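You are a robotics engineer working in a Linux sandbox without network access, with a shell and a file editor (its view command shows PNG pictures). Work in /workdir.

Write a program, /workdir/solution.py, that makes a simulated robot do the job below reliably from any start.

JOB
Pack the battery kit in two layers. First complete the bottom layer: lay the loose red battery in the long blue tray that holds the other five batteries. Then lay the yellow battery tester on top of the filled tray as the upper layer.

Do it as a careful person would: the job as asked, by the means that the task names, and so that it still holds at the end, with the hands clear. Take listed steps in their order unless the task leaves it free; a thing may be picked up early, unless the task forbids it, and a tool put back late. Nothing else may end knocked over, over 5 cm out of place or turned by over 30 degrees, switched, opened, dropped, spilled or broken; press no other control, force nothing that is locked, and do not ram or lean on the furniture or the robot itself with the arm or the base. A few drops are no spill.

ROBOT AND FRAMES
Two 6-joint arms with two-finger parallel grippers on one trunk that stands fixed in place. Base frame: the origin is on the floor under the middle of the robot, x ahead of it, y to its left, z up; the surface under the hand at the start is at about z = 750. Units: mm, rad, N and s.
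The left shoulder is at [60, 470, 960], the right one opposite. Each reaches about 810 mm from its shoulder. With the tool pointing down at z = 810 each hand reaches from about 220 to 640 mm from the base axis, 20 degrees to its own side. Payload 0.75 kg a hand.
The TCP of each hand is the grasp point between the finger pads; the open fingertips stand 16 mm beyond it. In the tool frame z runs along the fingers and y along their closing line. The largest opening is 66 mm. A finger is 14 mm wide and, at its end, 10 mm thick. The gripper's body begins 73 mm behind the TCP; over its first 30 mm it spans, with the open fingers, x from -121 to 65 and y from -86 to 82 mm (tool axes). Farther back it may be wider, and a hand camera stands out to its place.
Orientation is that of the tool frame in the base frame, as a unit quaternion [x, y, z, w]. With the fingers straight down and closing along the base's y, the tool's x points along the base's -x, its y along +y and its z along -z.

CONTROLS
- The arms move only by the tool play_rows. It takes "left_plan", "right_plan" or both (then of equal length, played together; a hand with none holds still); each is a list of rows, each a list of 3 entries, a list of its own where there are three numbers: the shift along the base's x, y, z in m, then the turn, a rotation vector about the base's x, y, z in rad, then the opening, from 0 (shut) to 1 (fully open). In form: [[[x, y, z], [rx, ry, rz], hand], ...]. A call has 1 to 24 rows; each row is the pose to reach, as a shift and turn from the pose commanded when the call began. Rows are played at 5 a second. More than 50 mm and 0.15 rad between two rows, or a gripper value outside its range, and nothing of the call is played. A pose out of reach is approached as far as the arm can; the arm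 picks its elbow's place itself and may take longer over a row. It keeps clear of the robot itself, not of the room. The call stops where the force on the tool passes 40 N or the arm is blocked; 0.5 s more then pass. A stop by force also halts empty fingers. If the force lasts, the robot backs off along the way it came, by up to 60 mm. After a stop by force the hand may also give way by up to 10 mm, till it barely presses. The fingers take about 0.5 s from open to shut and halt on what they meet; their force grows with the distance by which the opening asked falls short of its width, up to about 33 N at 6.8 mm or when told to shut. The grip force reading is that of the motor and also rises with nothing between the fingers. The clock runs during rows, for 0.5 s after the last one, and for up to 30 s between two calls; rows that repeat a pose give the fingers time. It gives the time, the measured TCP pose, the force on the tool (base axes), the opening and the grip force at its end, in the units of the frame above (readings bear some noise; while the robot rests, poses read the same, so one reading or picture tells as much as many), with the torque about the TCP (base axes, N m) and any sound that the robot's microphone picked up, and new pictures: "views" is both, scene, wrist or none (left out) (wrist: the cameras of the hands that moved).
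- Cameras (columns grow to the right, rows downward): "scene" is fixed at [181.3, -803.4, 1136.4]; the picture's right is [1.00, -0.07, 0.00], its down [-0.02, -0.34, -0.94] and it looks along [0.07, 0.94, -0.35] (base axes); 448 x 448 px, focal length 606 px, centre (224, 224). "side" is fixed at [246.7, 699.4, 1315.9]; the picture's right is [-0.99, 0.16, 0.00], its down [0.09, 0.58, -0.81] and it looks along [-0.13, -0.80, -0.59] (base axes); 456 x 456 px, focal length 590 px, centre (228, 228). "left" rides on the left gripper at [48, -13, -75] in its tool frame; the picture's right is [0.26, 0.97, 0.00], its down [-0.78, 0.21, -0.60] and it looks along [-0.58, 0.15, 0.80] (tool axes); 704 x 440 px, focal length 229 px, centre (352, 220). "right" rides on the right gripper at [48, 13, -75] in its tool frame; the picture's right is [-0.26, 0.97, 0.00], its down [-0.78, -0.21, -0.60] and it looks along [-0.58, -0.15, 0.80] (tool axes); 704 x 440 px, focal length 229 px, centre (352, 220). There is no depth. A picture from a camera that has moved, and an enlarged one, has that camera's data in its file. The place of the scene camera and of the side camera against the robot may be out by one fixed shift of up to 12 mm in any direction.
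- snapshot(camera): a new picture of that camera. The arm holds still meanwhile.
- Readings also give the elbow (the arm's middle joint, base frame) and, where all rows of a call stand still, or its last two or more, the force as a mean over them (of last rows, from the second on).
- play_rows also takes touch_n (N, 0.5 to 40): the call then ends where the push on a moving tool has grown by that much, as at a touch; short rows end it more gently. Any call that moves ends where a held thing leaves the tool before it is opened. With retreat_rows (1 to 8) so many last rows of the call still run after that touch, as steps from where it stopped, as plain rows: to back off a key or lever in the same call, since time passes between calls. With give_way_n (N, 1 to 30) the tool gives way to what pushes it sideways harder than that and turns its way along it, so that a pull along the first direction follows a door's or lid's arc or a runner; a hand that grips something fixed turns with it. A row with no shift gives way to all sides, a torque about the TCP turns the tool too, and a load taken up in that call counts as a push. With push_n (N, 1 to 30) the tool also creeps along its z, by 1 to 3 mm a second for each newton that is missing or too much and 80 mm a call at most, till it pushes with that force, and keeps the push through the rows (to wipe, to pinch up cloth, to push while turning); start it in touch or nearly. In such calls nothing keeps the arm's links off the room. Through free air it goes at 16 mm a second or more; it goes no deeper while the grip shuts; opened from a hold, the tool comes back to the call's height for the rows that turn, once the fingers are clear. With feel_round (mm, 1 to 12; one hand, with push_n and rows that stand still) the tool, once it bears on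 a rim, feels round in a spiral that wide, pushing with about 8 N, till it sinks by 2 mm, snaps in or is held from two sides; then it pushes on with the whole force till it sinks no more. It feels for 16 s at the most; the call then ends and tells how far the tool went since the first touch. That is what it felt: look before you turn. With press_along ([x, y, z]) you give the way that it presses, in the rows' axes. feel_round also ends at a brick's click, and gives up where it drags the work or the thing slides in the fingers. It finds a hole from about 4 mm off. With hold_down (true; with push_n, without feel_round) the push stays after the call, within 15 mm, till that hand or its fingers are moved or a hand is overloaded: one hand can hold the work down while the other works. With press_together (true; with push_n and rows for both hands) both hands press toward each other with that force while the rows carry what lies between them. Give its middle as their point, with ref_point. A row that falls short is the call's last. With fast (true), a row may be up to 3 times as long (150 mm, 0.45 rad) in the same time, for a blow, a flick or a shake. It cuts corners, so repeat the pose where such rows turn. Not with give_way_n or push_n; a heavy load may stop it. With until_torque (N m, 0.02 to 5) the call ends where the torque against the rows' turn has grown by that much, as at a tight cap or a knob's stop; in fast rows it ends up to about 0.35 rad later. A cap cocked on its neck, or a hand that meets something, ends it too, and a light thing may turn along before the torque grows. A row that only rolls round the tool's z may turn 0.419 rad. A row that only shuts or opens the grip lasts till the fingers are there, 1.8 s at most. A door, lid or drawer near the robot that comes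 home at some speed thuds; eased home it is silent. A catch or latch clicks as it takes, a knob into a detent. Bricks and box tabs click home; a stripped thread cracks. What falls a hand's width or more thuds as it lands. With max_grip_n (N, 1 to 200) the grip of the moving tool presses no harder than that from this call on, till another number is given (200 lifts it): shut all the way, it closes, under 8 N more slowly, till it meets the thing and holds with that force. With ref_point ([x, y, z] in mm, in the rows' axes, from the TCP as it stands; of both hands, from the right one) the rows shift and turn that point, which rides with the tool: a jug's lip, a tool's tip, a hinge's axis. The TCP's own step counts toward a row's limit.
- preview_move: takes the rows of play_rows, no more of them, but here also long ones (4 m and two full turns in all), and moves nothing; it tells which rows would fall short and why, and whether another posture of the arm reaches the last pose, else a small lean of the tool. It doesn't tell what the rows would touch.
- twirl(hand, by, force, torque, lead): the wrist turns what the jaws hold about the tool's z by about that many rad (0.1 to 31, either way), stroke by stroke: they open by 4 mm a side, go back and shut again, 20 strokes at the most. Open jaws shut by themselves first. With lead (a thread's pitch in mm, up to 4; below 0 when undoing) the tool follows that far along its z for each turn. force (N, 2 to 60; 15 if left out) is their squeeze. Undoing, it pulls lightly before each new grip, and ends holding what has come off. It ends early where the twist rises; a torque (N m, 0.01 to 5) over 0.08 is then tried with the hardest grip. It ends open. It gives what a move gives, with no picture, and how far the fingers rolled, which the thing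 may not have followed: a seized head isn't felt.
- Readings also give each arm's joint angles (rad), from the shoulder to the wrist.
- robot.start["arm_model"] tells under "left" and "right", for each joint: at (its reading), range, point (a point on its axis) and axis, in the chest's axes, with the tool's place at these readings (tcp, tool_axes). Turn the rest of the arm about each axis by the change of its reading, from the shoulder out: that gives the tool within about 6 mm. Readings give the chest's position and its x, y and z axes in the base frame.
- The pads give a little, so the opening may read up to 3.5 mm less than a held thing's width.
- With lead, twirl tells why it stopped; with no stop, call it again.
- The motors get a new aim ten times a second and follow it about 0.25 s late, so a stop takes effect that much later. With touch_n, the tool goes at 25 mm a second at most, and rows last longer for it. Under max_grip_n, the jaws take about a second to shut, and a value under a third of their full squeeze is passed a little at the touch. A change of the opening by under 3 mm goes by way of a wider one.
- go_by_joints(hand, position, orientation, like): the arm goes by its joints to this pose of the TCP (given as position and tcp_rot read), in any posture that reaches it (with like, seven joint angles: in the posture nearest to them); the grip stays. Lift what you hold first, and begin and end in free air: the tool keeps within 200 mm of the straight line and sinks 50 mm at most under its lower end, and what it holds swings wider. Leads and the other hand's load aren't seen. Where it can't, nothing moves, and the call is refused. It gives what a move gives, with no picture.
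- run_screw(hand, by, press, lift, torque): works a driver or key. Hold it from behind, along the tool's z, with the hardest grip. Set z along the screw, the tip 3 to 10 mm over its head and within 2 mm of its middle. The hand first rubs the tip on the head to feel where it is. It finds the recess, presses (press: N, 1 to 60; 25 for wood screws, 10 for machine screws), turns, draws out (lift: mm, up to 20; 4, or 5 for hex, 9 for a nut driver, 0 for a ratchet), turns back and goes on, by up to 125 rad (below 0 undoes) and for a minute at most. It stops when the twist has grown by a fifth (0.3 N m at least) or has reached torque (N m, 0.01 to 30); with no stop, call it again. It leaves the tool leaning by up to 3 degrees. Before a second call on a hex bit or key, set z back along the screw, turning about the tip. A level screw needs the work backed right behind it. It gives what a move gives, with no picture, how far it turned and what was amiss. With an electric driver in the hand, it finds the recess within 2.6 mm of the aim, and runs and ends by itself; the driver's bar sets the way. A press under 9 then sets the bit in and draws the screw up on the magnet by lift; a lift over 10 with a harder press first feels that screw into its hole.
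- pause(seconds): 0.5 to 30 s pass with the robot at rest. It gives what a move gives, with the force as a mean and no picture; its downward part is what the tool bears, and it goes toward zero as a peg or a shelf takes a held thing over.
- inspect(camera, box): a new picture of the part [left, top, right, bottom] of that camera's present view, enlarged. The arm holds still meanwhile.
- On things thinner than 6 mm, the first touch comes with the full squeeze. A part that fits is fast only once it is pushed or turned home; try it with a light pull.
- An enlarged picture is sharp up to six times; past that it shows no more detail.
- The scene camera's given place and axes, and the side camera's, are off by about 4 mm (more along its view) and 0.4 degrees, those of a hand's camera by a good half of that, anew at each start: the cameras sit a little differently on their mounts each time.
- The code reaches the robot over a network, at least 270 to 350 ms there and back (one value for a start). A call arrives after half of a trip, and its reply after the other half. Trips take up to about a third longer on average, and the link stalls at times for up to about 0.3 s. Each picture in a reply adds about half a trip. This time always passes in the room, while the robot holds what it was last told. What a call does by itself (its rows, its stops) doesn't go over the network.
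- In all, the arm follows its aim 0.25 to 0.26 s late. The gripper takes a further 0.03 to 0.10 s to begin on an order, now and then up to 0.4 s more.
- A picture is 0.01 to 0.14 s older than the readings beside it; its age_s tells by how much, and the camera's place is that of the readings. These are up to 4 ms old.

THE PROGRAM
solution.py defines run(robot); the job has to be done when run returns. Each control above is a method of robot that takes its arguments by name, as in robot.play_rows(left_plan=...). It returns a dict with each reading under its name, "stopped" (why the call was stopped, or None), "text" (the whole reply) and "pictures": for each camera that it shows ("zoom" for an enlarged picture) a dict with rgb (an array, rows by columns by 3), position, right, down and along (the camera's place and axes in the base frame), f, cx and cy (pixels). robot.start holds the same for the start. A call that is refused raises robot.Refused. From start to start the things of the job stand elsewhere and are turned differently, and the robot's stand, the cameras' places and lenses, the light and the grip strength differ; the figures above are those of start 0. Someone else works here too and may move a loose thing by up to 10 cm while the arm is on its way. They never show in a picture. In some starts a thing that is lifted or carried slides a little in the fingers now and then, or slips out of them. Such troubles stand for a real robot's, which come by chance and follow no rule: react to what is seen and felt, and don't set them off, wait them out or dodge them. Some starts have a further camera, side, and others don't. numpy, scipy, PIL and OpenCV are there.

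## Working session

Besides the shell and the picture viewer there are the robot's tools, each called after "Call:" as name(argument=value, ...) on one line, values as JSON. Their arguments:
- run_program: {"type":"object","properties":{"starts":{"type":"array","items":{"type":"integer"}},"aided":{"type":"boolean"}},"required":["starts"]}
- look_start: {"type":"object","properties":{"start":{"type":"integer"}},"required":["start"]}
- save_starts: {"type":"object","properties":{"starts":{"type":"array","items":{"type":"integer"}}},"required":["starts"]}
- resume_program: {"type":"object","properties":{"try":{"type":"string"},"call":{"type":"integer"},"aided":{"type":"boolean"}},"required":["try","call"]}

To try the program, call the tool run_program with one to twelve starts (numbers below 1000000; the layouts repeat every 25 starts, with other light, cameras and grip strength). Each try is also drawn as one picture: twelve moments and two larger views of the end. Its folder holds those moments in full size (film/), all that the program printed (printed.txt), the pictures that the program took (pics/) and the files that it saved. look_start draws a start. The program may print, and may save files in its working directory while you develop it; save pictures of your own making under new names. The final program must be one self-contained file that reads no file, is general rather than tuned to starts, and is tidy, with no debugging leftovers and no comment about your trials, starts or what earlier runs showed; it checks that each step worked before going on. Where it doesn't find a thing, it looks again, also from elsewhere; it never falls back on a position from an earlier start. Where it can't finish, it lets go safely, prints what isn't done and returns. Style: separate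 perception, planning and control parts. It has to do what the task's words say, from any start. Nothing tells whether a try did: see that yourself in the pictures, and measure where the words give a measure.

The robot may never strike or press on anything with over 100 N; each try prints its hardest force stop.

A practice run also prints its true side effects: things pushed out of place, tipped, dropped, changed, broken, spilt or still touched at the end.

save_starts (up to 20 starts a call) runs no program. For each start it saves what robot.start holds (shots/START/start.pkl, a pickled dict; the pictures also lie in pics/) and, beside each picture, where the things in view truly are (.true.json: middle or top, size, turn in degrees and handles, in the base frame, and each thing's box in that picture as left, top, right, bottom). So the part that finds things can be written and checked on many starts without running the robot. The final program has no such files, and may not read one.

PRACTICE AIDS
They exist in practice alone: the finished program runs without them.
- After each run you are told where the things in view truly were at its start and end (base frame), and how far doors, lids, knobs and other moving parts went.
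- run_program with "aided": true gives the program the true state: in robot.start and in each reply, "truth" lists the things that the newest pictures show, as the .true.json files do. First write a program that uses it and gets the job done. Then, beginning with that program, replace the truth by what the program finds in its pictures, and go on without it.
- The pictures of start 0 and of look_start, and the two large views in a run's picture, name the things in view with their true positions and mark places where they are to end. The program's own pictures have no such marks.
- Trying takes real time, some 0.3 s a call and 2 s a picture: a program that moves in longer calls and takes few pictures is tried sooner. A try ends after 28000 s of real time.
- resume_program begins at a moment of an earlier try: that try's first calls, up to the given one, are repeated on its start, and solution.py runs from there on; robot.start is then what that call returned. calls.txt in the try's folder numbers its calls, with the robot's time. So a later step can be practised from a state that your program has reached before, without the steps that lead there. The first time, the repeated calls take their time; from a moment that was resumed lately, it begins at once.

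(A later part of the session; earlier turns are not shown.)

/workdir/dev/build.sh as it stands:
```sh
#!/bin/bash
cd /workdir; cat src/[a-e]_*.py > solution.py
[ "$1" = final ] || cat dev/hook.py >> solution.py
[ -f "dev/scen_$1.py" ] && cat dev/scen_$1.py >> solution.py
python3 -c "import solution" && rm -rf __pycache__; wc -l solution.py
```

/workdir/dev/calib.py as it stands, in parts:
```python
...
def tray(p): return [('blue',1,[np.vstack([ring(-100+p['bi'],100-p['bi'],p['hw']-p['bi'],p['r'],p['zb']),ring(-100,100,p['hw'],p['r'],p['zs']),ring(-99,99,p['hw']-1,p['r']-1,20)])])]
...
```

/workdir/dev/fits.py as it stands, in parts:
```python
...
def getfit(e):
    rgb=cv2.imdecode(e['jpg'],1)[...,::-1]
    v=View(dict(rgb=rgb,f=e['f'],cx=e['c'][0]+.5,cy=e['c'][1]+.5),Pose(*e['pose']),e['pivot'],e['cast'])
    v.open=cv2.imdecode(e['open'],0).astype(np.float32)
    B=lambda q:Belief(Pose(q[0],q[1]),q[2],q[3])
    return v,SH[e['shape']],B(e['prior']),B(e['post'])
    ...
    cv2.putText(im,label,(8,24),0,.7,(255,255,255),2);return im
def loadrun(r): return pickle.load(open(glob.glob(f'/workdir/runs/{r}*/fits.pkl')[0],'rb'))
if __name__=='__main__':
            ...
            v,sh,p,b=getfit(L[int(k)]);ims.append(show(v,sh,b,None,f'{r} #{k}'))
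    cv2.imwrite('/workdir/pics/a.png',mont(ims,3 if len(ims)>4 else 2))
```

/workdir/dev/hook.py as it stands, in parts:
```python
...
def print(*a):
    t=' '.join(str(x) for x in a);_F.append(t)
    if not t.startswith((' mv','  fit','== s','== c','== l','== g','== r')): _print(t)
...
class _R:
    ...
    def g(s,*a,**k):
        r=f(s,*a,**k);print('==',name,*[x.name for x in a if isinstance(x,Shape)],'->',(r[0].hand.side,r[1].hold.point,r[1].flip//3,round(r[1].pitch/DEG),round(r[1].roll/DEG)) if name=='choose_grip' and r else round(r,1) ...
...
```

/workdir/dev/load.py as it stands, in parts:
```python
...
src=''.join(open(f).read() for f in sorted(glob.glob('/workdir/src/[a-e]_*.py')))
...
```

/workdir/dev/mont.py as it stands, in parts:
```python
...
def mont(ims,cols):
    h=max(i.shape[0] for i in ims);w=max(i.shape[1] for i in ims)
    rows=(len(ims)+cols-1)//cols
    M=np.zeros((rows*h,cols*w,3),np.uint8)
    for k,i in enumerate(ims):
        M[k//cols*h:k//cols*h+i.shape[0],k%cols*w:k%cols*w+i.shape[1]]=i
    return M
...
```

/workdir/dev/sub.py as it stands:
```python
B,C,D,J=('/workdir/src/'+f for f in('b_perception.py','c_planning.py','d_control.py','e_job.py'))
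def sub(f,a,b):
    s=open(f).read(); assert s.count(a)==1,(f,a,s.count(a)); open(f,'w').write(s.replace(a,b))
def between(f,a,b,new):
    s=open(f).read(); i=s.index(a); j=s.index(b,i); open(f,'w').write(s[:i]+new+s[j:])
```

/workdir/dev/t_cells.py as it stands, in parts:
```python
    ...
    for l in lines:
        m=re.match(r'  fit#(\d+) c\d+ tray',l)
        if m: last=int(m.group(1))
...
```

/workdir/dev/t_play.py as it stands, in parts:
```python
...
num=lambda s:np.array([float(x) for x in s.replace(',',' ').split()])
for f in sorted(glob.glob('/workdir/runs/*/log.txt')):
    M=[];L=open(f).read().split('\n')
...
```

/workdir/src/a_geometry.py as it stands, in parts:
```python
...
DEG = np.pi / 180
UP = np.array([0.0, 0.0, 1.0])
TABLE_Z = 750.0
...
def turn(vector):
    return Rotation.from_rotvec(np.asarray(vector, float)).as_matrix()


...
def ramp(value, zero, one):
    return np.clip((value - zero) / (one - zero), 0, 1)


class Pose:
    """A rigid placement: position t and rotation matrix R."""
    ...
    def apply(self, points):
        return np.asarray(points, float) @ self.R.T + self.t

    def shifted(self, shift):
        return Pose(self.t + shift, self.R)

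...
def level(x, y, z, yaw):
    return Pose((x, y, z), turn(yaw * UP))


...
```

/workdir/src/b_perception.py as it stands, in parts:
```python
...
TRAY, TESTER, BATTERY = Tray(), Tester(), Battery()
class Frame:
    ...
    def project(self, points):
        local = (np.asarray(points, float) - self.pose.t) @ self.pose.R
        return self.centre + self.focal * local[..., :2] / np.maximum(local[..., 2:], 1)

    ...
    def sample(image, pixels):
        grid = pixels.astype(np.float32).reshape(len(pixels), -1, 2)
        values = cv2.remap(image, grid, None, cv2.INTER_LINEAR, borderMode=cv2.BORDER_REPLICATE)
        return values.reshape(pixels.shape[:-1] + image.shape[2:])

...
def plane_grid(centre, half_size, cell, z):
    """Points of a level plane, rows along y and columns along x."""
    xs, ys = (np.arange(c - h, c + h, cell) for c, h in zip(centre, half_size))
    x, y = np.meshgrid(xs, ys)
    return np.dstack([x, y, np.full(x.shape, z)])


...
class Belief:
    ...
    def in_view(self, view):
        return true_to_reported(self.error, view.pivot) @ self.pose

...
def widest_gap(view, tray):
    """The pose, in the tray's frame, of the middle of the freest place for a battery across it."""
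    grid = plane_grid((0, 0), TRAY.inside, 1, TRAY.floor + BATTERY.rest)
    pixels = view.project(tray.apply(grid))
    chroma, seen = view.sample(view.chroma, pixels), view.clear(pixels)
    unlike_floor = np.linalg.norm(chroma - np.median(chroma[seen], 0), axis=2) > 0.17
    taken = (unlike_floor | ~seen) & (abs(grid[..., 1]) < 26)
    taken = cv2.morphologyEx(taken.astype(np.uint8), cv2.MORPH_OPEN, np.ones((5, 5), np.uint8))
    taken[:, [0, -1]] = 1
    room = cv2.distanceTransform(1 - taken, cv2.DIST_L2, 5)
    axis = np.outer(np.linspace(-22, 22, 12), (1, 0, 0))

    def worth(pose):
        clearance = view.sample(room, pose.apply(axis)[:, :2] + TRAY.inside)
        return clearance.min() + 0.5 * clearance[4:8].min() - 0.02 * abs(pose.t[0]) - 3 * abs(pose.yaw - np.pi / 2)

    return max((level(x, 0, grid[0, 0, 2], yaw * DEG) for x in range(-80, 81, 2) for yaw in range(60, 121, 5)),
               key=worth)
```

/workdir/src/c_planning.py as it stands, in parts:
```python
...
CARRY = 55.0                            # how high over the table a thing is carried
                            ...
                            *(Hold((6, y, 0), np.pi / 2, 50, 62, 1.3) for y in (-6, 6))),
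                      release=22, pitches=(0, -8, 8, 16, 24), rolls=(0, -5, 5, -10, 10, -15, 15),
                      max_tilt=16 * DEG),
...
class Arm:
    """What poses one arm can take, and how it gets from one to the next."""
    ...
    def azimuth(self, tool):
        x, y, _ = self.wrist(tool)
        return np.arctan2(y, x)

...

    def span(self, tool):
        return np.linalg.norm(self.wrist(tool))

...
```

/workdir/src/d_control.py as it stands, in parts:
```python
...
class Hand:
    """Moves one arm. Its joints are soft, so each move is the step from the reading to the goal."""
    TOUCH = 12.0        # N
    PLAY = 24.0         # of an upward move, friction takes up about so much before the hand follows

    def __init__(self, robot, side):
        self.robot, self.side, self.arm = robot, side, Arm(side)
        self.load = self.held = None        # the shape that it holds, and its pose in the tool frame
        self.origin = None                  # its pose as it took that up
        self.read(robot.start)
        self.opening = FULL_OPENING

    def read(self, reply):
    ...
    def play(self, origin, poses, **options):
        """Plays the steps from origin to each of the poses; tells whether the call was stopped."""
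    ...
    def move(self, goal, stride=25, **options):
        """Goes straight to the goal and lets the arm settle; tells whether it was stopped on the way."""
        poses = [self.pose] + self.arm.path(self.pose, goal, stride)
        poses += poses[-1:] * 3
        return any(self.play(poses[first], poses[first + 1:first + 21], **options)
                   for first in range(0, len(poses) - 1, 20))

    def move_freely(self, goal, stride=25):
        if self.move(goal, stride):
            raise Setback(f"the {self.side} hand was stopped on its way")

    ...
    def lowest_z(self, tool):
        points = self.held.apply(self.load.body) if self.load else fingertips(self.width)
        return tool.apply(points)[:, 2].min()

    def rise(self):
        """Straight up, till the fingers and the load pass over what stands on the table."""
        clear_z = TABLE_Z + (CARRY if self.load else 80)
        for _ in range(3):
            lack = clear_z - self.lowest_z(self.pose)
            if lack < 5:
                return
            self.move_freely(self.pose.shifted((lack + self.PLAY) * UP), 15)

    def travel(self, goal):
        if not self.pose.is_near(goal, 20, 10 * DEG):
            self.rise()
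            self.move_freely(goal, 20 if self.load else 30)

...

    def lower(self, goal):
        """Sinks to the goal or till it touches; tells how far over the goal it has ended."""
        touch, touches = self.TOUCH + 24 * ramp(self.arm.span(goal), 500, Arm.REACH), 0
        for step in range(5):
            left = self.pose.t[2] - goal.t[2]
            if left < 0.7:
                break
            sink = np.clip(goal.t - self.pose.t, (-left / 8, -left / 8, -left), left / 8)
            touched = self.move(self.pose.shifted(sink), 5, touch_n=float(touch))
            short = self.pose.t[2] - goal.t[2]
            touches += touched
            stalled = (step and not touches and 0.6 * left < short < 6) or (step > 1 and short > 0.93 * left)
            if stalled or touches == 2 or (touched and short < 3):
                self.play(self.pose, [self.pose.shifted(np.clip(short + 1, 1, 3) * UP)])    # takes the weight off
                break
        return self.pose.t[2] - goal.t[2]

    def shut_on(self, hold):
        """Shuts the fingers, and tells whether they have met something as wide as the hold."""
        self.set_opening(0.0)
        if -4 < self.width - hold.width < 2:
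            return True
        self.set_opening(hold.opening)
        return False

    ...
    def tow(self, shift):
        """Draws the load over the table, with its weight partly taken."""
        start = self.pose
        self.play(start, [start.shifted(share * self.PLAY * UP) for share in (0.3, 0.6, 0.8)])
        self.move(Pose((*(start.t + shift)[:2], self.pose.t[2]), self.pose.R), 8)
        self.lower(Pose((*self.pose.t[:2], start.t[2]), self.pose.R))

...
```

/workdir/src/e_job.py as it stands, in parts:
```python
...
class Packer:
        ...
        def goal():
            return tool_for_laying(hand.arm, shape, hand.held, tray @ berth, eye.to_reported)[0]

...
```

```bash
cd /workdir; cp -r src src_v013; cd dev; cat > e2.py <<'E'
from sub import *
sub(C,'''    def span(self, tool):''','''    def lifted(self, tool, angle):
        """The pose after the shoulder alone has lifted the arm by an angle."""
        axis = turn(self.azimuth(tool) * UP) @ (0, -1, 0)
        return Pose(self.shoulder, turn(angle * axis)) @ tool.shifted(-self.shoulder)

    def span(self, tool):''')
sub(C,'release=22,','release=18,')
sub(D,'''    PLAY = 24.0         # of an upward move, friction takes up about so much before the hand follows
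''','''    PLAY = 2.5 * DEG    # when the shoulder's aim turns back, friction holds the joint for about so long
''')
between(D,'    def rise(self)','    def travel(','''    def take_up_play(self, share=1.0):
        """Readies the shoulder to lift. Without that, the wrist would first swing the fingers sideways."""
        self.play(self.pose, [self.arm.lifted(self.pose, part * share * self.PLAY) for part in (0.6, 1)])

    def rise(self):
        """Straight up, till the fingers and the load pass over what stands on the table."""
        def lack():
            return TABLE_Z + (CARRY if self.load else 80) - self.lowest_z(self.pose)

        if lack() > 5:
            self.take_up_play()
        for _ in range(3):
            if lack() > 5:
                self.move_freely(self.pose.shifted(lack() * UP), 15)

''')
between(D,'    def lower(self','    def shut_on(','''    def begin_to_sink(self, floor_z):
        """Steps down, holding its line, till the shoulder's play is taken up and the hand follows."""
        start = self.pose
        for _ in range(4):
            if self.pose.t[2] > max(start.t[2] - 3, floor_z + 1):
                self.move(Pose((*start.t[:2], max(self.pose.t[2] - 8, floor_z)), start.R), 5)

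    def lower(self, goal):
        """Sinks to the goal or till it touches; tells how far over the goal it has ended."""
        touch, touches, axes = self.TOUCH + 24 * ramp(self.arm.span(goal), 500, Arm.REACH), 0, self.pose.R
        self.begin_to_sink(goal.t[2])
        for step in range(5):
            left = self.pose.t[2] - goal.t[2]
            if left < 0.7:
                break
            sink = np.clip(goal.t - self.pose.t, (-left / 6, -left / 6, -left), left / 6)
            touched = self.move(Pose(self.pose.t + sink, self.pose.R if step else axes), 5, touch_n=float(touch))
            short = self.pose.t[2] - goal.t[2]
            touches += touched
            stalled = step and ((not touches and 0.6 * left < short < 6) or short > 0.93 * left)
            if stalled or touches == 2 or (touched and short < 3):
                self.play(self.pose, [self.pose.shifted(np.clip(short + 1, 1, 3) * UP)])    # takes the weight off
                break
        return self.pose.t[2] - goal.t[2]

''')
sub(D,'''        self.play(start, [start.shifted(share * self.PLAY * UP) for share in (0.3, 0.6, 0.8)])
''','''        self.take_up_play(0.8)
''')
between(B,'    axis = np.outer(np.linspace(-22','\n\0' if False else '               key=worth)','''    axis = np.outer(np.linspace(-21, 21, 15), (1, 0, 0))

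    def worth(pose):
        """The battery needs room all along, and the fingers need more of it round its middle."""
        clearance = view.sample(room, pose.apply(axis)[:, :2] + TRAY.inside)
        askew = abs(pose.yaw - np.pi / 2)
        return min(clearance.min(), 12) + clearance[4:-4].min() - np.abs(pose.t[:2]) @ (0.02, 0.05) - askew

    places = itertools.product(range(-80, 81), (-6, 0, 6), range(65, 116, 5))
    return max((level(x, y, grid[0, 0, 2], yaw * DEG) for x, y, yaw in places),
''')
sub(B,'''for x, y, yaw in places),
               key=worth)''','for x, y, yaw in places), key=worth)')
E
python3 e2.py; tail -24 ../src/b_perception.py
cat > t_gap.py <<'E'
from fits import *
import re,time
for d in sorted(glob.glob('/workdir/runs/*/log.txt')):
    r=d.split('/')[-2];L=pickle.load(open(d.replace('log.txt','fits.pkl'),'rb'))
    for l in open(d):
        m=re.match(r'  fit#(\d+) c\d+ tray',l)
        if m: last=int(m.group(1))
        if l.startswith('== gap'): break
    v,sh,p,b=getfit(L[last]);t=time.time();g=widest_gap(v,b.in_view(v));print(r,g.t,round(g.yaw/DEG),round(time.time()-t,2))
E
python3 t_gap.py
```

```text
    return best


def widest_gap(view, tray):
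    """The pose, in the tray's frame, of the middle of the freest place for a battery across it."""
    grid = plane_grid((0, 0), TRAY.inside, 1, TRAY.floor + BATTERY.rest)
    pixels = view.project(tray.apply(grid))
    chroma, seen = view.sample(view.chroma, pixels), view.clear(pixels)
    unlike_floor = np.linalg.norm(chroma - np.median(chroma[seen], 0), axis=2) > 0.17
    taken = (unlike_floor | ~seen) & (abs(grid[..., 1]) < 26)
    taken = cv2.morphologyEx(taken.astype(np.uint8), cv2.MORPH_OPEN, np.ones((5, 5), np.uint8))
    taken[:, [0, -1]] = 1
    room = cv2.distanceTransform(1 - taken, cv2.DIST_L2, 5)
    axis = np.outer(np.linspace(-21, 21, 15), (1, 0, 0))

    def worth(pose):
        """The battery needs room all along, and the fingers need more of it round its middle."""
        clearance = view.sample(room, pose.apply(axis)[:, :2] + TRAY.inside)
        askew = abs(pose.yaw - np.pi / 2)
        return min(clearance.min(), 12) + clearance[4:-4].min() - np.abs(pose.t[:2]) @ (0.02, 0.05) - askew

    places = itertools.product(range(-80, 81), (-6, 0, 6), range(65, 116, 5))
    return max((level(x, y, grid[0, 0, 2], yaw * DEG) for x, y, yaw in places), key=worth)

007_start1 [39.   0.  10.7] 90 0.43
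007_start2 [40.  -6.  10.7] 90 0.45
007_start6 [39.   0.  10.7] 90 0.42
008_start18 [-39.    6.   10.7] 90 0.42
008_start3 [-40.    0.   10.7] 95 0.42
008_start7 [40.   0.  10.7] 100 0.27
008_start8 [-39.    0.   10.7] 90 0.48
009_start11 [-40.    0.   10.7] 95 0.45
009_start14 [42.  -6.  10.7] 100 0.36
009_start4 [40.   0.  10.7] 100 0.32
010_start11 [-39.    0.   10.7] 90 0.43
010_start13 [41.  -6.  10.7] 95 0.44
010_start14 [40.   0.  10.7] 95 0.43
011_start14 [40.   0.  10.7] 100 0.5
011_start16 [-39.    0.   10.7] 90 0.51
011_start9 [41.  -6.  10.7] 95 0.31
012_start11 [-39.    0.   10.7] 90 0.34
012_start9 [41.  -6.  10.7] 95 0.46
013_start10 [41.  -6.  10.7] 100 0.46
013_start15 [-40.    0.   10.7] 95 0.45
```

```bash
cd /workdir/dev; cat > t_gap2.py <<'E'
from fits import *
import re,time,inspect
ims=[]
s=src[src.index('def widest_gap'):src.index('# ====',src.index('def widest_gap'))].replace('    room = ','    global TK;TK=taken\n    room = ');exec(s)
for d in sorted(glob.glob('/workdir/runs/*/log.txt'))[::1]:
    r=d.split('/')[-2];L=pickle.load(open(d.replace('log.txt','fits.pkl'),'rb'))
    for l in open(d):
        m=re.match(r'  fit#(\d+) c\d+ tray',l)
        if m: last=int(m.group(1))
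        if l.startswith('== gap'): break
    v,sh,p,b=getfit(L[last]);tray=b.in_view(v);g=widest_gap(v,tray)
    G=plane_grid((0,0),TRAY.inside,0.5,10.7);im=cv2.convertScaleAbs(v.sample(v.rgb,v.project(tray.apply(G)))[...,::-1].copy(),alpha=1.5)
    T=cv2.resize(TK,None,fx=2,fy=2,interpolation=cv2.INTER_NEAREST);cv2.drawContours(im,cv2.findContours(T,cv2.RETR_LIST,cv2.CHAIN_APPROX_NONE)[0],-1,(0,255,0),1)
    for a,c in((25,7),(8,21)): cv2.polylines(im,[((g.apply([(a,c,0),(a,-c,0),(-a,-c,0),(-a,c,0)])[:,:2]+TRAY.inside)*2).astype(np.int32)],True,(0,0,255),1)
    cv2.putText(im,r+f' {g.t[:2]} {g.yaw/DEG:.0f}',(4,12),0,.4,(255,255,255),1);ims.append(im);print(r,g.t[:2],round(g.yaw/DEG))
cv2.imwrite('/workdir/pics/a.png',mont(ims,4))
E
python3 t_gap2.py >/dev/null
```

```text
(no output)
```

View /workdir/pics/a.png

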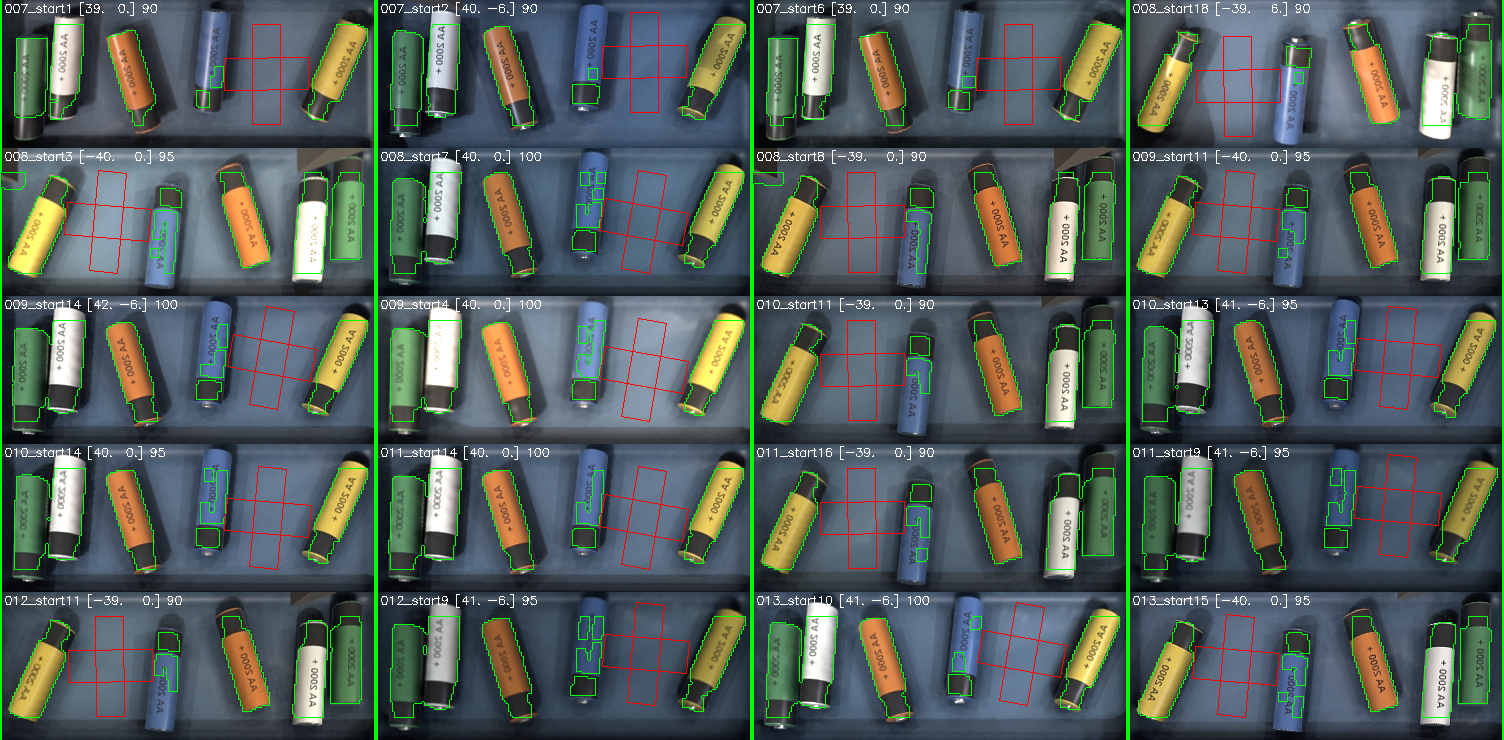

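```bash
cd /workdir/dev; cat > t_gap3.py <<'E'
from fits import *
import re
ims=[]
for d in sorted(glob.glob('/workdir/runs/*/log.txt')):
    r=d.split('/')[-2];L=pickle.load(open(d.replace('log.txt','fits.pkl'),'rb'))
    for l in open(d):
        m=re.match(r'  fit#(\d+) c\d+ tray',l)
        if m: last=int(m.group(1))
        if l.startswith('== gap'): s=1 if '-' not in l.split()[2] else -1;break
    v,sh,p,b=getfit(L[last]);tray=b.in_view(v)@level(0,0,0,0 if s>0 else np.pi)
    G=plane_grid((0,0),TRAY.inside,0.5,10.7);ch=v.sample(v.chroma,v.project(tray.apply(G)));med=np.median(ch.reshape(-1,2),0);ch=ch-med
    blue=ch[(abs(G[...,0]-12.5)<4)&(abs(G[...,1]+12)<10)];fl=ch[(abs(G[...,0]-42)<14)&(abs(G[...,1])<24)]
    print(r,med,'blue',*np.percentile(blue,[10,50,90],axis=0).T,'floor',*np.percentile(fl,[1,50,99],axis=0).T)
    im=np.clip(128+ch[...,1]*600,0,255).astype(np.uint8);ims.append(cv2.cvtColor(im,cv2.COLOR_GRAY2BGR))
cv2.imwrite('/workdir/pics/a.png',mont(ims,4))
E
python3 t_gap3.py
```

```text
007_start1 [-0.12 -0.12] blue [-0.11 -0.03  0.04] [-0.19 -0.14 -0.04] floor [-0.05 -0.02  0.01] [-0.03 -0.01  0.01]
007_start2 [-0.14 -0.13] blue [-0.08 -0.05 -0.02] [-0.18 -0.16 -0.13] floor [-0.04 -0.02  0.02] [-0.04 -0.02  0.01]
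007_start6 [-0.13 -0.12] blue [-0.08 -0.02  0.04] [-0.17 -0.12 -0.05] floor [-0.05 -0.02  0.01] [-0.04 -0.    0.01]
008_start18 [-0.12 -0.12] blue [-0.09 -0.03  0.03] [-0.19 -0.14 -0.07] floor [-0.04 -0.02  0.03] [-0.03 -0.01  0.02]
008_start3 [-0.13 -0.12] blue [-0.1  -0.08 -0.04] [-0.2  -0.18 -0.15] floor [-0.04 -0.02 -0.  ] [-0.02 -0.01  0.01]
008_start7 [-0.15 -0.13] blue [-0.09 -0.07 -0.03] [-0.2  -0.18 -0.15] floor [-0.04 -0.02  0.01] [-0.03 -0.01  0.01]
008_start8 [-0.12 -0.12] blue [-0.1  -0.07 -0.01] [-0.2  -0.17 -0.12] floor [-0.04 -0.02  0.  ] [-0.03 -0.01  0.01]
009_start11 [-0.14 -0.13] blue [-0.09 -0.07 -0.02] [-0.19 -0.17 -0.14] floor [-0.04 -0.01  0.01] [-0.03 -0.    0.01]
009_start14 [-0.14 -0.13] blue [-0.1  -0.07 -0.02] [-0.2  -0.18 -0.13] floor [-0.03 -0.01  0.01] [-0.03 -0.01  0.01]
009_start4 [-0.12 -0.12] blue [-0.1  -0.08 -0.04] [-0.2  -0.18 -0.15] floor [-0.03 -0.01  0.01] [-0.02 -0.01  0.01]
010_start11 [-0.14 -0.13] blue [-0.09 -0.06 -0.02] [-0.19 -0.16 -0.14] floor [-0.04 -0.01  0.01] [-0.02 -0.    0.01]
010_start13 [-0.15 -0.13] blue [-0.1  -0.07 -0.03] [-0.19 -0.17 -0.14] floor [-0.03 -0.01  0.01] [-0.03 -0.01  0.01]
010_start14 [-0.14 -0.13] blue [-0.1  -0.07 -0.03] [-0.2  -0.18 -0.14] floor [-0.03 -0.01  0.01] [-0.02 -0.01  0.01]
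011_start14 [-0.14 -0.13] blue [-0.1  -0.07 -0.04] [-0.2  -0.18 -0.14] floor [-0.03 -0.01  0.01] [-0.02 -0.01  0.02]
011_start16 [-0.13 -0.12] blue [-0.09 -0.07 -0.02] [-0.19 -0.17 -0.14] floor [-0.04 -0.    0.03] [-0.03 -0.    0.02]
011_start9 [-0.14 -0.12] blue [-0.11 -0.08 -0.03] [-0.19 -0.18 -0.15] floor [-0.04 -0.01  0.04] [-0.03 -0.01  0.03]
012_start11 [-0.14 -0.13] blue [-0.09 -0.06 -0.02] [-0.19 -0.16 -0.14] floor [-0.04 -0.01  0.01] [-0.02 -0.    0.01]
012_start9 [-0.14 -0.12] blue [-0.11 -0.08 -0.04] [-0.19 -0.18 -0.15] floor [-0.04 -0.01  0.04] [-0.03 -0.01  0.03]
013_start10 [-0.15 -0.13] blue [-0.08 -0.05 -0.02] [-0.18 -0.16 -0.13] floor [-0.03 -0.01  0.03] [-0.02 -0.    0.02]
013_start15 [-0.13 -0.13] blue [-0.1  -0.08 -0.02] [-0.2  -0.17 -0.12] floor [-0.05 -0.02  0.01] [-0.03 -0.01  0.02]
```

View /workdir/pics/a.png

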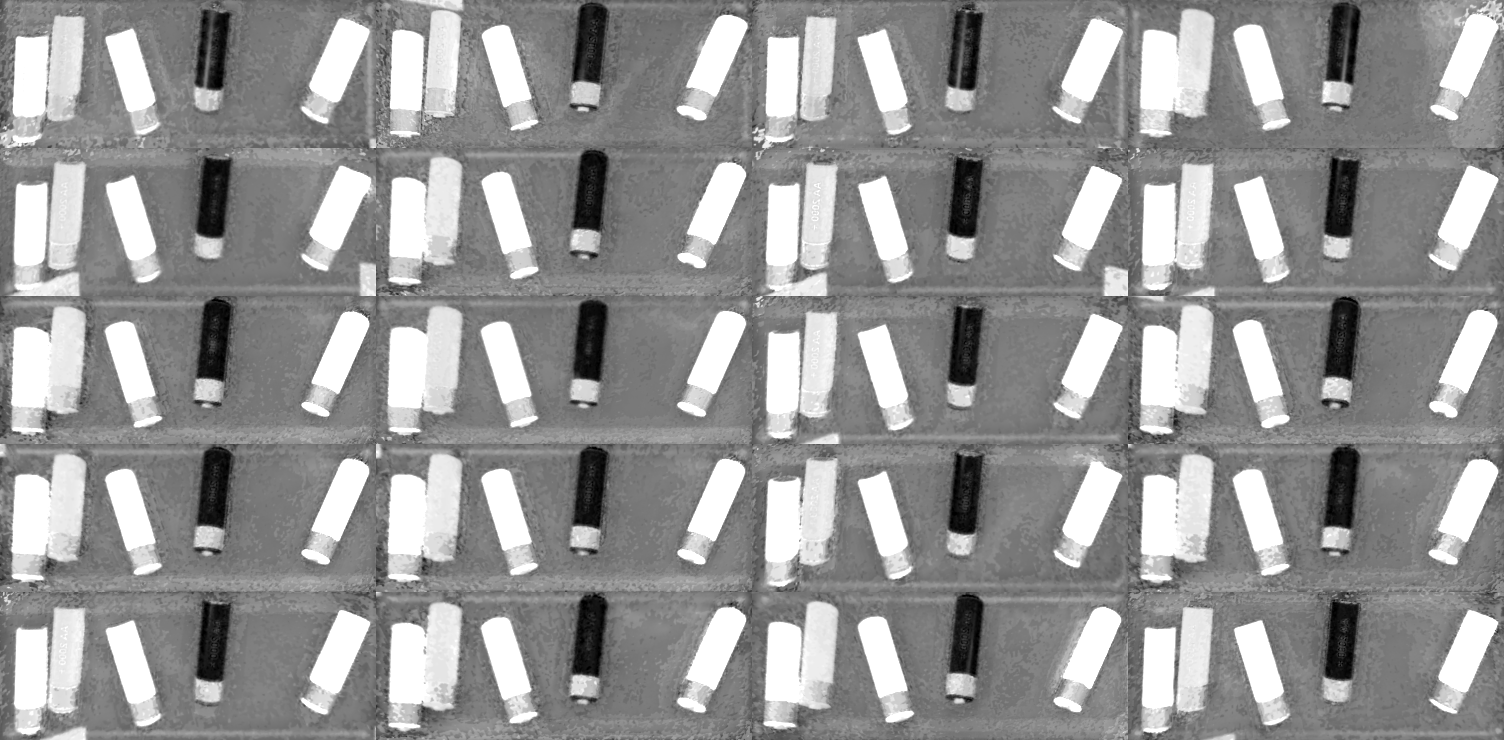

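```bash
cd /workdir/dev; cat > e3.py <<'E'
from sub import *
between(B,'    unlike_floor =','    taken[:, [0, -1]]','''    unlike_floor = np.linalg.norm(chroma - np.median(chroma[seen], 0), axis=2)
    coloured = unlike_floor > np.maximum(0.1, 0.25 * cv2.dilate(unlike_floor, np.ones((3, 3))))
    taken = np.uint8((coloured | ~seen) & (abs(grid[..., 1]) < 26))
    for step, size in ((cv2.MORPH_OPEN, (5, 1)), (cv2.MORPH_CLOSE, (1, 5)), (cv2.MORPH_OPEN, (7, 7))):
        taken = cv2.morphologyEx(taken, step, np.ones(size, np.uint8))
''')
E
python3 e3.py; python3 t_gap2.py | tr '\n' ';'
```

```text
007_start1 [40.  0.] 100;007_start2 [40.  0.] 95;007_start6 [40.  0.] 100;008_start18 [-41.   0.] 100;008_start3 [-41.   6.] 95;008_start7 [41.  0.] 100;008_start8 [-40.   0.] 95;009_start11 [-40.   0.] 100;009_start14 [41. -6.] 90;009_start4 [41. -6.] 95;010_start11 [-41.   6.] 95;010_start13 [41.  0.] 100;010_start14 [41.  0.] 100;011_start14 [41.  0.] 100;011_start16 [-40.   0.] 95;011_start9 [40.  0.] 95;012_start11 [-40.   0.] 100;012_start9 [41. -6.] 95;013_start10 [41.  0.] 100;013_start15 [-40.   0.] 95;
```

View /workdir/pics/a.png

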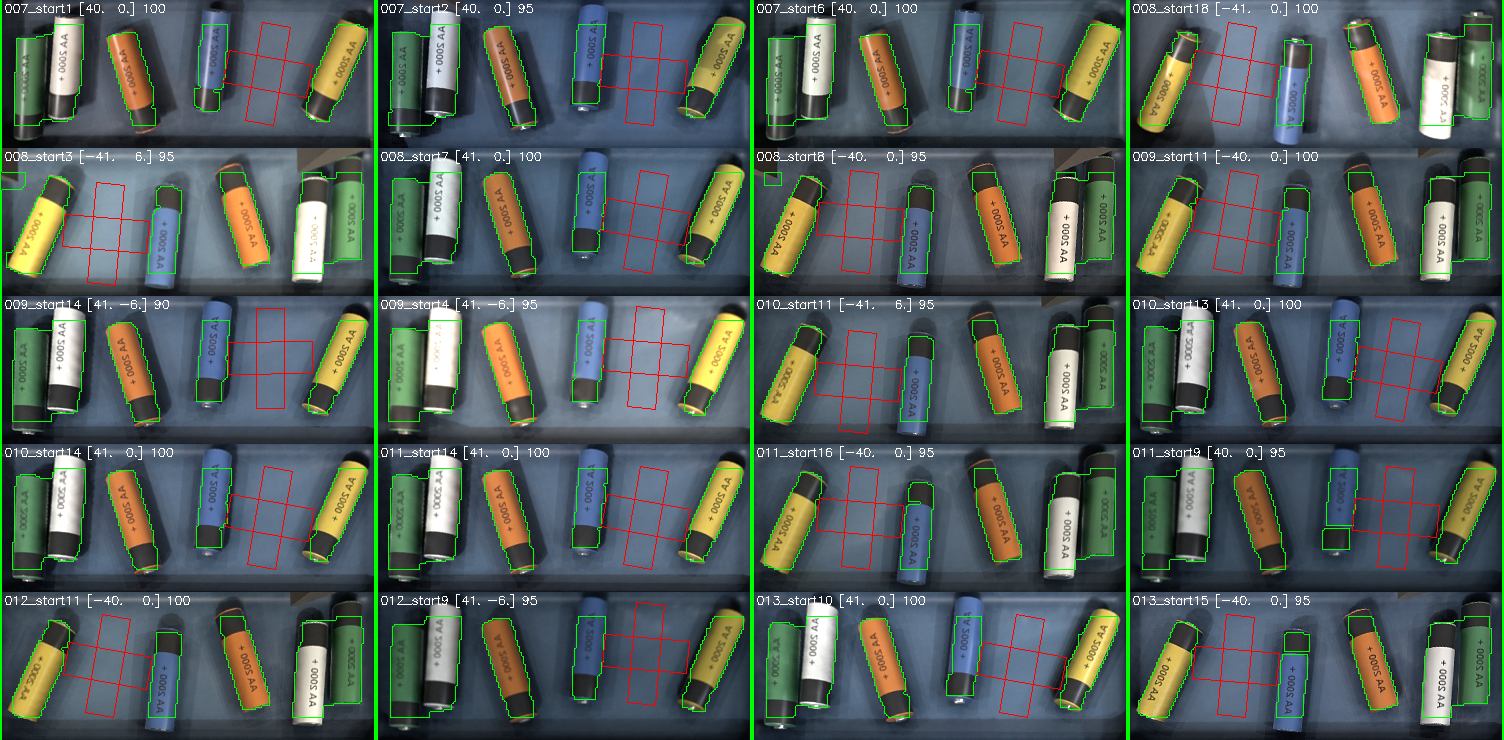

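```bash
cd /workdir/dev; cat > scen_peek.py <<'E'

# ---- practice only: pictures round the release of the battery
_so=Hand.set_opening;_tu=Hand.take_up_play;_lw=Hand.lower;_pk_n=[0];_pk_on=[False]
def _peek(s,tag):
    p=s.robot.inspect(camera=s.side,box=[180,70,530,290])['pictures']['zoom']
    cv2.imwrite(f'peek_{_pk_n[0]}_{tag}.png',np.asarray(p['rgb'],np.uint8)[...,::-1]);_pk_n[0]+=1
def _lw2(s,g):
    if s.load is BATTERY: _peek(s,'hover')
    r=_lw(s,g)
    if s.load is BATTERY: _peek(s,'down');_pk_on[0]=True
    return r
def _so2(s,o):
    _so(s,o)
    if _pk_on[0]: _peek(s,'open')
def _tu2(s,*a):
    t=s.pose;_tu(s,*a);s.play(s.pose,[s.pose]);print('== takeup',s.pose.t-t.t)
    if _pk_on[0]: _peek(s,'takeup');_pk_on[0]=False
Hand.set_opening=_so2;Hand.take_up_play=_tu2;Hand.lower=_lw2
E
python3 - <<'E'
from sub import *
sub(B,"return min(clearance.min(), 12) + clearance[4:-4].min() - np.abs(pose.t[:2]) @ (0.02, 0.05) - askew","return min(clearance.min(), 12) + clearance[4:-4].min() + clearance[4:-4].mean() - askew")
E
python3 t_gap2.py | tr '\n' ';'; ./build.sh peek
```

```text
007_start1 [41. -6.] 100;007_start2 [42. -6.] 100;007_start6 [41. -6.] 95;008_start18 [-42.   6.] 100;008_start3 [-41.   6.] 95;008_start7 [42. -6.] 100;008_start8 [-42.   6.] 100;009_start11 [-41.   6.] 95;009_start14 [42. -6.] 100;009_start4 [42. -6.] 100;010_start11 [-41.   6.] 95;010_start13 [42. -6.] 100;010_start14 [42. -6.] 100;011_start14 [42. -6.] 100;011_start16 [-42.   6.] 100;011_start9 [42. -6.] 100;012_start11 [-41.   6.] 100;012_start9 [42. -6.] 100;013_start10 [42. -6.] 100;013_start15 [-41.   6.] 95;1422 solution.py
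```

Call:
run_program(starts=[15,17,19])

```text
start 15: the program ran to its end; ended at 215 s after 121 calls; force stops 0; side effects: none; picture: runs/014_start15/film.png
truly, at the start (base frame, mm): rechargeable battery middle [302.0, -216.0, 757.0], turned -91.0 degrees; battery tray top [303.0, 6.0, 753.0], turned -102.0 degrees; battery tester middle [408.0, 140.0, 763.0], turned -179.0 degrees; battery tray middle [303.0, 6.0, 760.0], turned -102.0 degrees; battery tester button middle [408.0, 182.0, 778.0], slid to -0.0 (shut 0.0, open 2.0); rechargeable battery middle [326.0, 82.0, 761.0], turned -100.0 degrees; rechargeable battery middle [312.0, 66.0, 761.0], turned -98.0 degrees; rechargeable battery middle [312.0, 32.0, 761.0], turned -119.0 degrees; usb stick middle [498.0, 230.0, 754.0], turned -74.0 degrees; solid state drive middle [550.0, 85.0, 753.0], turned -104.0 degrees; rechargeable battery middle [294.0, -4.0, 761.0], turned -96.0 degrees; red game controller right stick middle [571.0, -231.0, 801.0], turned to 0.0 degrees (shut -22.0, open 22.0); red game controller direction pad middle [569.0, -179.0, 794.0], slid to -0.0 (shut 0.0, open 2.0); marker pen middle [525.0, -40.0, 759.0], turned -102.0 degrees; rechargeable battery middle [286.0, -65.0, 761.0], turned -78.0 degrees; battery charger middle [590.0, 230.0, 763.0], turned -96.0 degrees
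truly, at the end (base frame, mm): rechargeable battery middle [289.0, -35.0, 761.0], turned -92.0 degrees; battery tray top [304.0, 6.0, 753.0], turned -102.0 degrees; battery tester middle [299.0, 0.0, 780.0], turned 168.0 degrees; battery tray middle [304.0, 6.0, 760.0], turned -102.0 degrees; sponge middle [518.0, -375.0, 766.0]; usb stick middle [498.0, 230.0, 754.0], turned -74.0 degrees; mug middle [560.0, -505.0, 797.0], turned -150.0 degrees; red game controller right stick middle [571.0, -231.0, 801.0], turned to 0.0 degrees (shut -22.0, open 22.0); rechargeable battery middle [327.0, 82.0, 761.0], turned -100.0 degrees; rechargeable battery middle [287.0, -68.0, 761.0], turned -80.0 degrees; print button middle [632.0, -396.0, 803.0], slid to -0.0 (shut 0.0, open 2.0); rechargeable battery middle [313.0, 66.0, 761.0], turned -98.0 degrees; battery tester button middle [308.0, 41.0, 795.0], slid to -0.0 (shut 0.0, open 2.0); red game controller middle [557.0, -205.0, 771.0], turned -90.0 degrees; red game controller direction pad middle [569.0, -179.0, 794.0], slid to -0.0 (shut 0.0, open 2.0); lid middle [620.0, -605.0, 960.0], turned -90.0 degrees
truly, parts that move: battery tester button slides from 0 (shut) to 2 (open) mm: -0 at the start, -0 to -0 on the way, -0 at the end; red game controller right stick turns from -22 (shut) to 22 (open) degrees: 0 at the start, 0 to 0 on the way, 0 at the end; red game controller direction pad slides from 0 (shut) to 2 (open) mm: -0 at the start, -0 to -0 on the way, -0 at the end; red game controller left stick turns from -22 (shut) to 22 (open) degrees: 0 at the start, 0 to 0 on the way, 0 at the end; clone button slides from 0 (shut) to 2 (open) mm: -0 at the start, -0 to -0 on the way, -0 at the end; print button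 slides from 0 (shut) to 2 (open) mm: -0 at the start, -0 to -0 on the way, -0 at the end; duplicator power switch turns from -9 (shut) to 9 (open) degrees: -9 at the start, -9 to -9 on the way, -9 at the end
== takeup [0.9 0.8 2.6]
== takeup [0.6 0.7 0.7]
== packed battery True [-44.1  18.8  11.8] 100 [0.2 0. ]
Starting over: the tester is no longer seen where it was.
== takeup [-0.  -1.3  2.2]
== takeup [ 0.4 -0.4  1.6]
== takeup [ 0.5 -0.6  0.3]
== packed tester True [-7.2  3.2 17.3] 0 [0.3 0.4]
The kit is packed.

start 17: the program ran to its end; ended at 862 s after 433 calls; force stops 0; side effects: none; picture: runs/014_start17/film.png
truly, at the start (base frame, mm): rechargeable battery middle [388.0, -326.0, 757.0], turned -31.0 degrees; battery tray top [317.0, 43.0, 753.0], turned 131.0 degrees; battery tester middle [325.0, 221.0, 763.0], turned -40.0 degrees; battery tray middle [317.0, 43.0, 760.0], turned 131.0 degrees; battery tester button middle [298.0, 189.0, 778.0], slid to -0.0 (shut 0.0, open 2.0); rechargeable battery middle [271.0, 99.0, 761.0], turned 155.0 degrees; rechargeable battery middle [314.0, 56.0, 761.0], turned 137.0 degrees; usb stick middle [498.0, 230.0, 754.0], turned -74.0 degrees; rechargeable battery middle [332.0, 20.0, 761.0], turned 114.0 degrees; rechargeable battery middle [360.0, -1.0, 761.0], turned 135.0 degrees; rechargeable battery middle [364.0, -21.0, 761.0], turned 133.0 degrees; solid state drive middle [550.0, 85.0, 753.0], turned -104.0 degrees; battery charger middle [590.0, 230.0, 763.0], turned -96.0 degrees; red game controller direction pad middle [569.0, -179.0, 794.0], slid to -0.0 (shut 0.0, open 2.0); marker pen middle [525.0, -40.0, 759.0], turned -102.0 degrees; red game controller right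 stick middle [571.0, -231.0, 801.0], turned to 0.0 degrees (shut -22.0, open 22.0)
truly, at the end (base frame, mm): rechargeable battery middle [295.0, 79.0, 761.0], turned -39.0 degrees; battery tray top [317.0, 43.0, 753.0], turned 131.0 degrees; battery tester middle [302.0, 49.0, 781.0], turned 40.0 degrees; battery tray middle [317.0, 43.0, 760.0], turned 131.0 degrees; sponge middle [518.0, -375.0, 766.0]; usb stick middle [498.0, 230.0, 754.0], turned -74.0 degrees; rechargeable battery middle [271.0, 100.0, 761.0], turned 154.0 degrees; mug middle [560.0, -505.0, 797.0], turned -150.0 degrees; red game controller right stick middle [571.0, -231.0, 801.0], turned to 0.0 degrees (shut -22.0, open 22.0); rechargeable battery middle [316.0, 55.0, 761.0], turned 138.0 degrees; print button middle [632.0, -396.0, 803.0], slid to -0.0 (shut 0.0, open 2.0); lid middle [620.0, -605.0, 960.0], turned -90.0 degrees; red game controller home button middle [580.0, -205.0, 791.0], slid to -0.0 (shut 0.0, open 2.0); red game controller middle [557.0, -205.0, 771.0], turned -90.0 degrees; battery charger middle [590.0, 230.0, 763.0], turned -96.0 degrees; red game controller direction pad middle [569.0, -179.0, 794.0], slid to -0.0 (shut 0.0, open 2.0)
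truly, parts that move: battery tester button slides from 0 (shut) to 2 (open) mm: -0 at the start, -0 to -0 on the way, -0 at the end; red game controller direction pad slides from 0 (shut) to 2 (open) mm: -0 at the start, -0 to -0 on the way, -0 at the end; red game controller right stick turns from -22 (shut) to 22 (open) degrees: 0 at the start, 0 to 0 on the way, 0 at the end; red game controller left stick turns from -22 (shut) to 22 (open) degrees: 0 at the start, 0 to 0 on the way, 0 at the end; print button slides from 0 (shut) to 2 (open) mm: -0 at the start, -0 to -0 on the way, -0 at the end; red game controller button 2 slides from 0 (shut) to 2 (open) mm: -0 at the start, -0 to -0 on the way, -0 at the end; clone button slides from 0 (shut) to 2 (open) mm: -0 at the start, -0 to -0 on the way, -0 at the end; red game controller home button slides from 0 (shut) to 2 (open) mm: -0 at the start, -0 to -0 on the way, -0 at the end
== takeup [2.2 0.5 4.1]
== takeup [0.6 1.2 2.2]
== packed battery True [41.8 -5.9 11.4] -79 [-0.7 -0. ]
== takeup [ 0.1 -1.4  1.7]
Starting over: the tray is no longer seen where it was.
   !! 107 stopped in row 11 (left hand): the force on the tool changed by as much as  
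   !! 108 stopped in row 6 (left hand): the force on the tool changed by as much as w 
== takeup [ 2.3 -2.2 10.3]
== takeup [ 0.5 -0.6  1.4]
   !! 132 stopped in row 8 (left hand): the held thing left the tool; the commanded p 
Starting over: the tester has slipped out of the fingers.
== takeup [ 0.8 -0.9  3.2]
== takeup [ 0.4 -0.5  1.6]
Starting over: the tray is no longer seen where it was.
== takeup [ 0.5 -1.2  3.5]
== takeup [-0.1 -0.7  0.1]
Starting over: the tray is no longer seen where it was.
   !! 206 stopped in row 11 (left hand): the force on the tool changed by as much as  
   !! 207 stopped in row 5 (left hand): the force on the tool changed by as much as w 
== takeup [ 2.4 -2.7 10.5]
== takeup [ 0.7 -0.7  3.6]
Starting over: the tray is no longer seen where it was.
   !! 246 stopped in row 12 (left hand): the force on the tool changed by as much as  
   !! 247 stopped in row 6 (left hand): the force on the tool changed by as much as w 
== takeup [ 3.6 -3.7 11.5]
== takeup [ 0.5 -2.   3.3]
Starting over: the tray is no longer seen where it was.
== takeup [ 0.9 -0.9  3.3]
== takeup [ 1.2 -0.6  3.8]
Starting over: the tray is no longer seen where it was.
== takeup [0.  0.2 1.7]
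   !! 329 stopped in row 10 (left hand): the force on the tool changed by as much as  
== takeup [ 1.6 -2.6  7.1]
== takeup [ 0.7 -0.8  2. ]
Starting over: the tray is no longer seen where it was.
== takeup [ 0.9 -0.9  3.4]
   !! 374 stopped in row 4 (left hand): the force on the tool changed by as much as w 
== takeup [ 2.4 -2.1  7.1]
== takeup [ 0.1 -0.5  0.7]
== takeup [ 0.  -0.8  0.8]
== packed tester True [14.7  8.8 17.7] 180 [-0.   0.9]
The kit is packed.

start 19: the program ran to its end; ended at 314 s after 171 calls; force stops 0; side effects: none; picture: runs/014_start19/film.png
truly, at the start (base frame, mm): rechargeable battery middle [399.0, -263.0, 757.0], turned -21.0 degrees; battery tray top [335.0, -76.0, 753.0], turned 60.0 degrees; battery tester middle [249.0, 181.0, 763.0], turned 136.0 degrees; battery tray middle [335.0, -76.0, 760.0], turned 60.0 degrees; red game controller right stick middle [521.0, -231.0, 801.0], turned to 0.0 degrees (shut -22.0, open 22.0); red game controller button 3 middle [530.0, -257.0, 791.0], slid to -0.0 (shut 0.0, open 2.0); red game controller button 2 middle [541.0, -268.0, 789.0], slid to -0.0 (shut 0.0, open 2.0); red game controller button 4 middle [541.0, -246.0, 789.0], slid to -0.0 (shut 0.0, open 2.0); red game controller home button middle [530.0, -205.0, 791.0], slid to -0.0 (shut 0.0, open 2.0); red game controller direction pad middle [519.0, -179.0, 794.0], slid to -0.0 (shut 0.0, open 2.0); red game controller button 1 middle [551.0, -257.0, 787.0], slid to -0.0 (shut 0.0, open 2.0); red game controller middle [507.0, -205.0, 771.0], turned -90.0 degrees; red game controller left stick middle [543.0, -153.0, 796.0], turned to 0.0 degrees (shut -22.0, open 22.0); red game controller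 right shoulder button middle [564.0, -254.0, 773.0], slid to -0.0 (shut 0.0, open 2.0); sponge middle [468.0, -375.0, 766.0]; clone button middle [560.0, -100.0, 811.0], slid to -0.0 (shut 0.0, open 2.0)
truly, at the end (base frame, mm): rechargeable battery middle [363.0, -41.0, 761.0], turned -105.0 degrees; battery tray top [335.0, -76.0, 753.0], turned 60.0 degrees; battery tester middle [336.0, -73.0, 781.0], turned 150.0 degrees; battery tray middle [335.0, -76.0, 760.0], turned 60.0 degrees; sponge middle [468.0, -375.0, 766.0]; usb stick middle [448.0, 230.0, 754.0], turned -74.0 degrees; mug middle [510.0, -505.0, 797.0], turned -150.0 degrees; rechargeable battery middle [290.0, -142.0, 761.0], turned 62.0 degrees; red game controller right stick middle [521.0, -231.0, 801.0], turned to 0.0 degrees (shut -22.0, open 22.0); red game controller button 3 middle [530.0, -257.0, 791.0], slid to -0.0 (shut 0.0, open 2.0); rechargeable battery middle [308.0, -131.0, 761.0], turned 64.0 degrees; print button middle [582.0, -396.0, 803.0], slid to -0.0 (shut 0.0, open 2.0); lid middle [570.0, -605.0, 960.0], turned -90.0 degrees; red game controller home button middle [530.0, -205.0, 791.0], slid to -0.0 (shut 0.0, open 2.0); red game controller direction pad middle [519.0, -179.0, 794.0], slid to -0.0 (shut 0.0, open 2.0); red game controller middle [507.0, -205.0, 771.0], turned -90.0 degrees
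truly, parts that move: red game controller right stick turns from -22 (shut) to 22 (open) degrees: 0 at the start, 0 to 0 on the way, 0 at the end; red game controller button 3 slides from 0 (shut) to 2 (open) mm: -0 at the start, -0 to -0 on the way, -0 at the end; red game controller button 2 slides from 0 (shut) to 2 (open) mm: -0 at the start, -0 to -0 on the way, -0 at the end; red game controller button 4 slides from 0 (shut) to 2 (open) mm: -0 at the start, -0 to -0 on the way, -0 at the end; red game controller home button slides from 0 (shut) to 2 (open) mm: -0 at the start, -0 to -0 on the way, -0 at the end; red game controller direction pad slides from 0 (shut) to 2 (open) mm: -0 at the start, -0 to -0 on the way, -0 at the end; red game controller button 1 slides from 0 (shut) to 2 (open) mm: -0 at the start, -0 to -0 on the way, -0 at the end; red game controller left stick turns from -22 (shut) to 22 (open) degrees: 0 at the start, 0 to 0 on the way, 0 at the end
== takeup [ 2.9 -1.6  1.9]
== takeup [ 0.4 -0.5  0.7]
== packed battery True [43.9 -6.6 10.5] -75 [-0.9 -0. ]
== takeup [ 2.1 -0.9  4. ]
Starting over: the tray is no longer seen where it was.
== takeup [ 1.2  0.4 -0.3]
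   !! 100 stopped in row 10 (left hand): the force on the tool changed by as much as  
== takeup [ 2.2 -1.7  5.3]
Starting over: the tester is no longer seen where it was.
== takeup [ 1.4 -1.9  3.5]
== takeup [0.3 0.1 2.2]
== takeup [-0.5  0.5  1.9]
== packed tester True [ 2.7  3.  17.8] 0 [ 0.3 -1.2]
The kit is packed.
```

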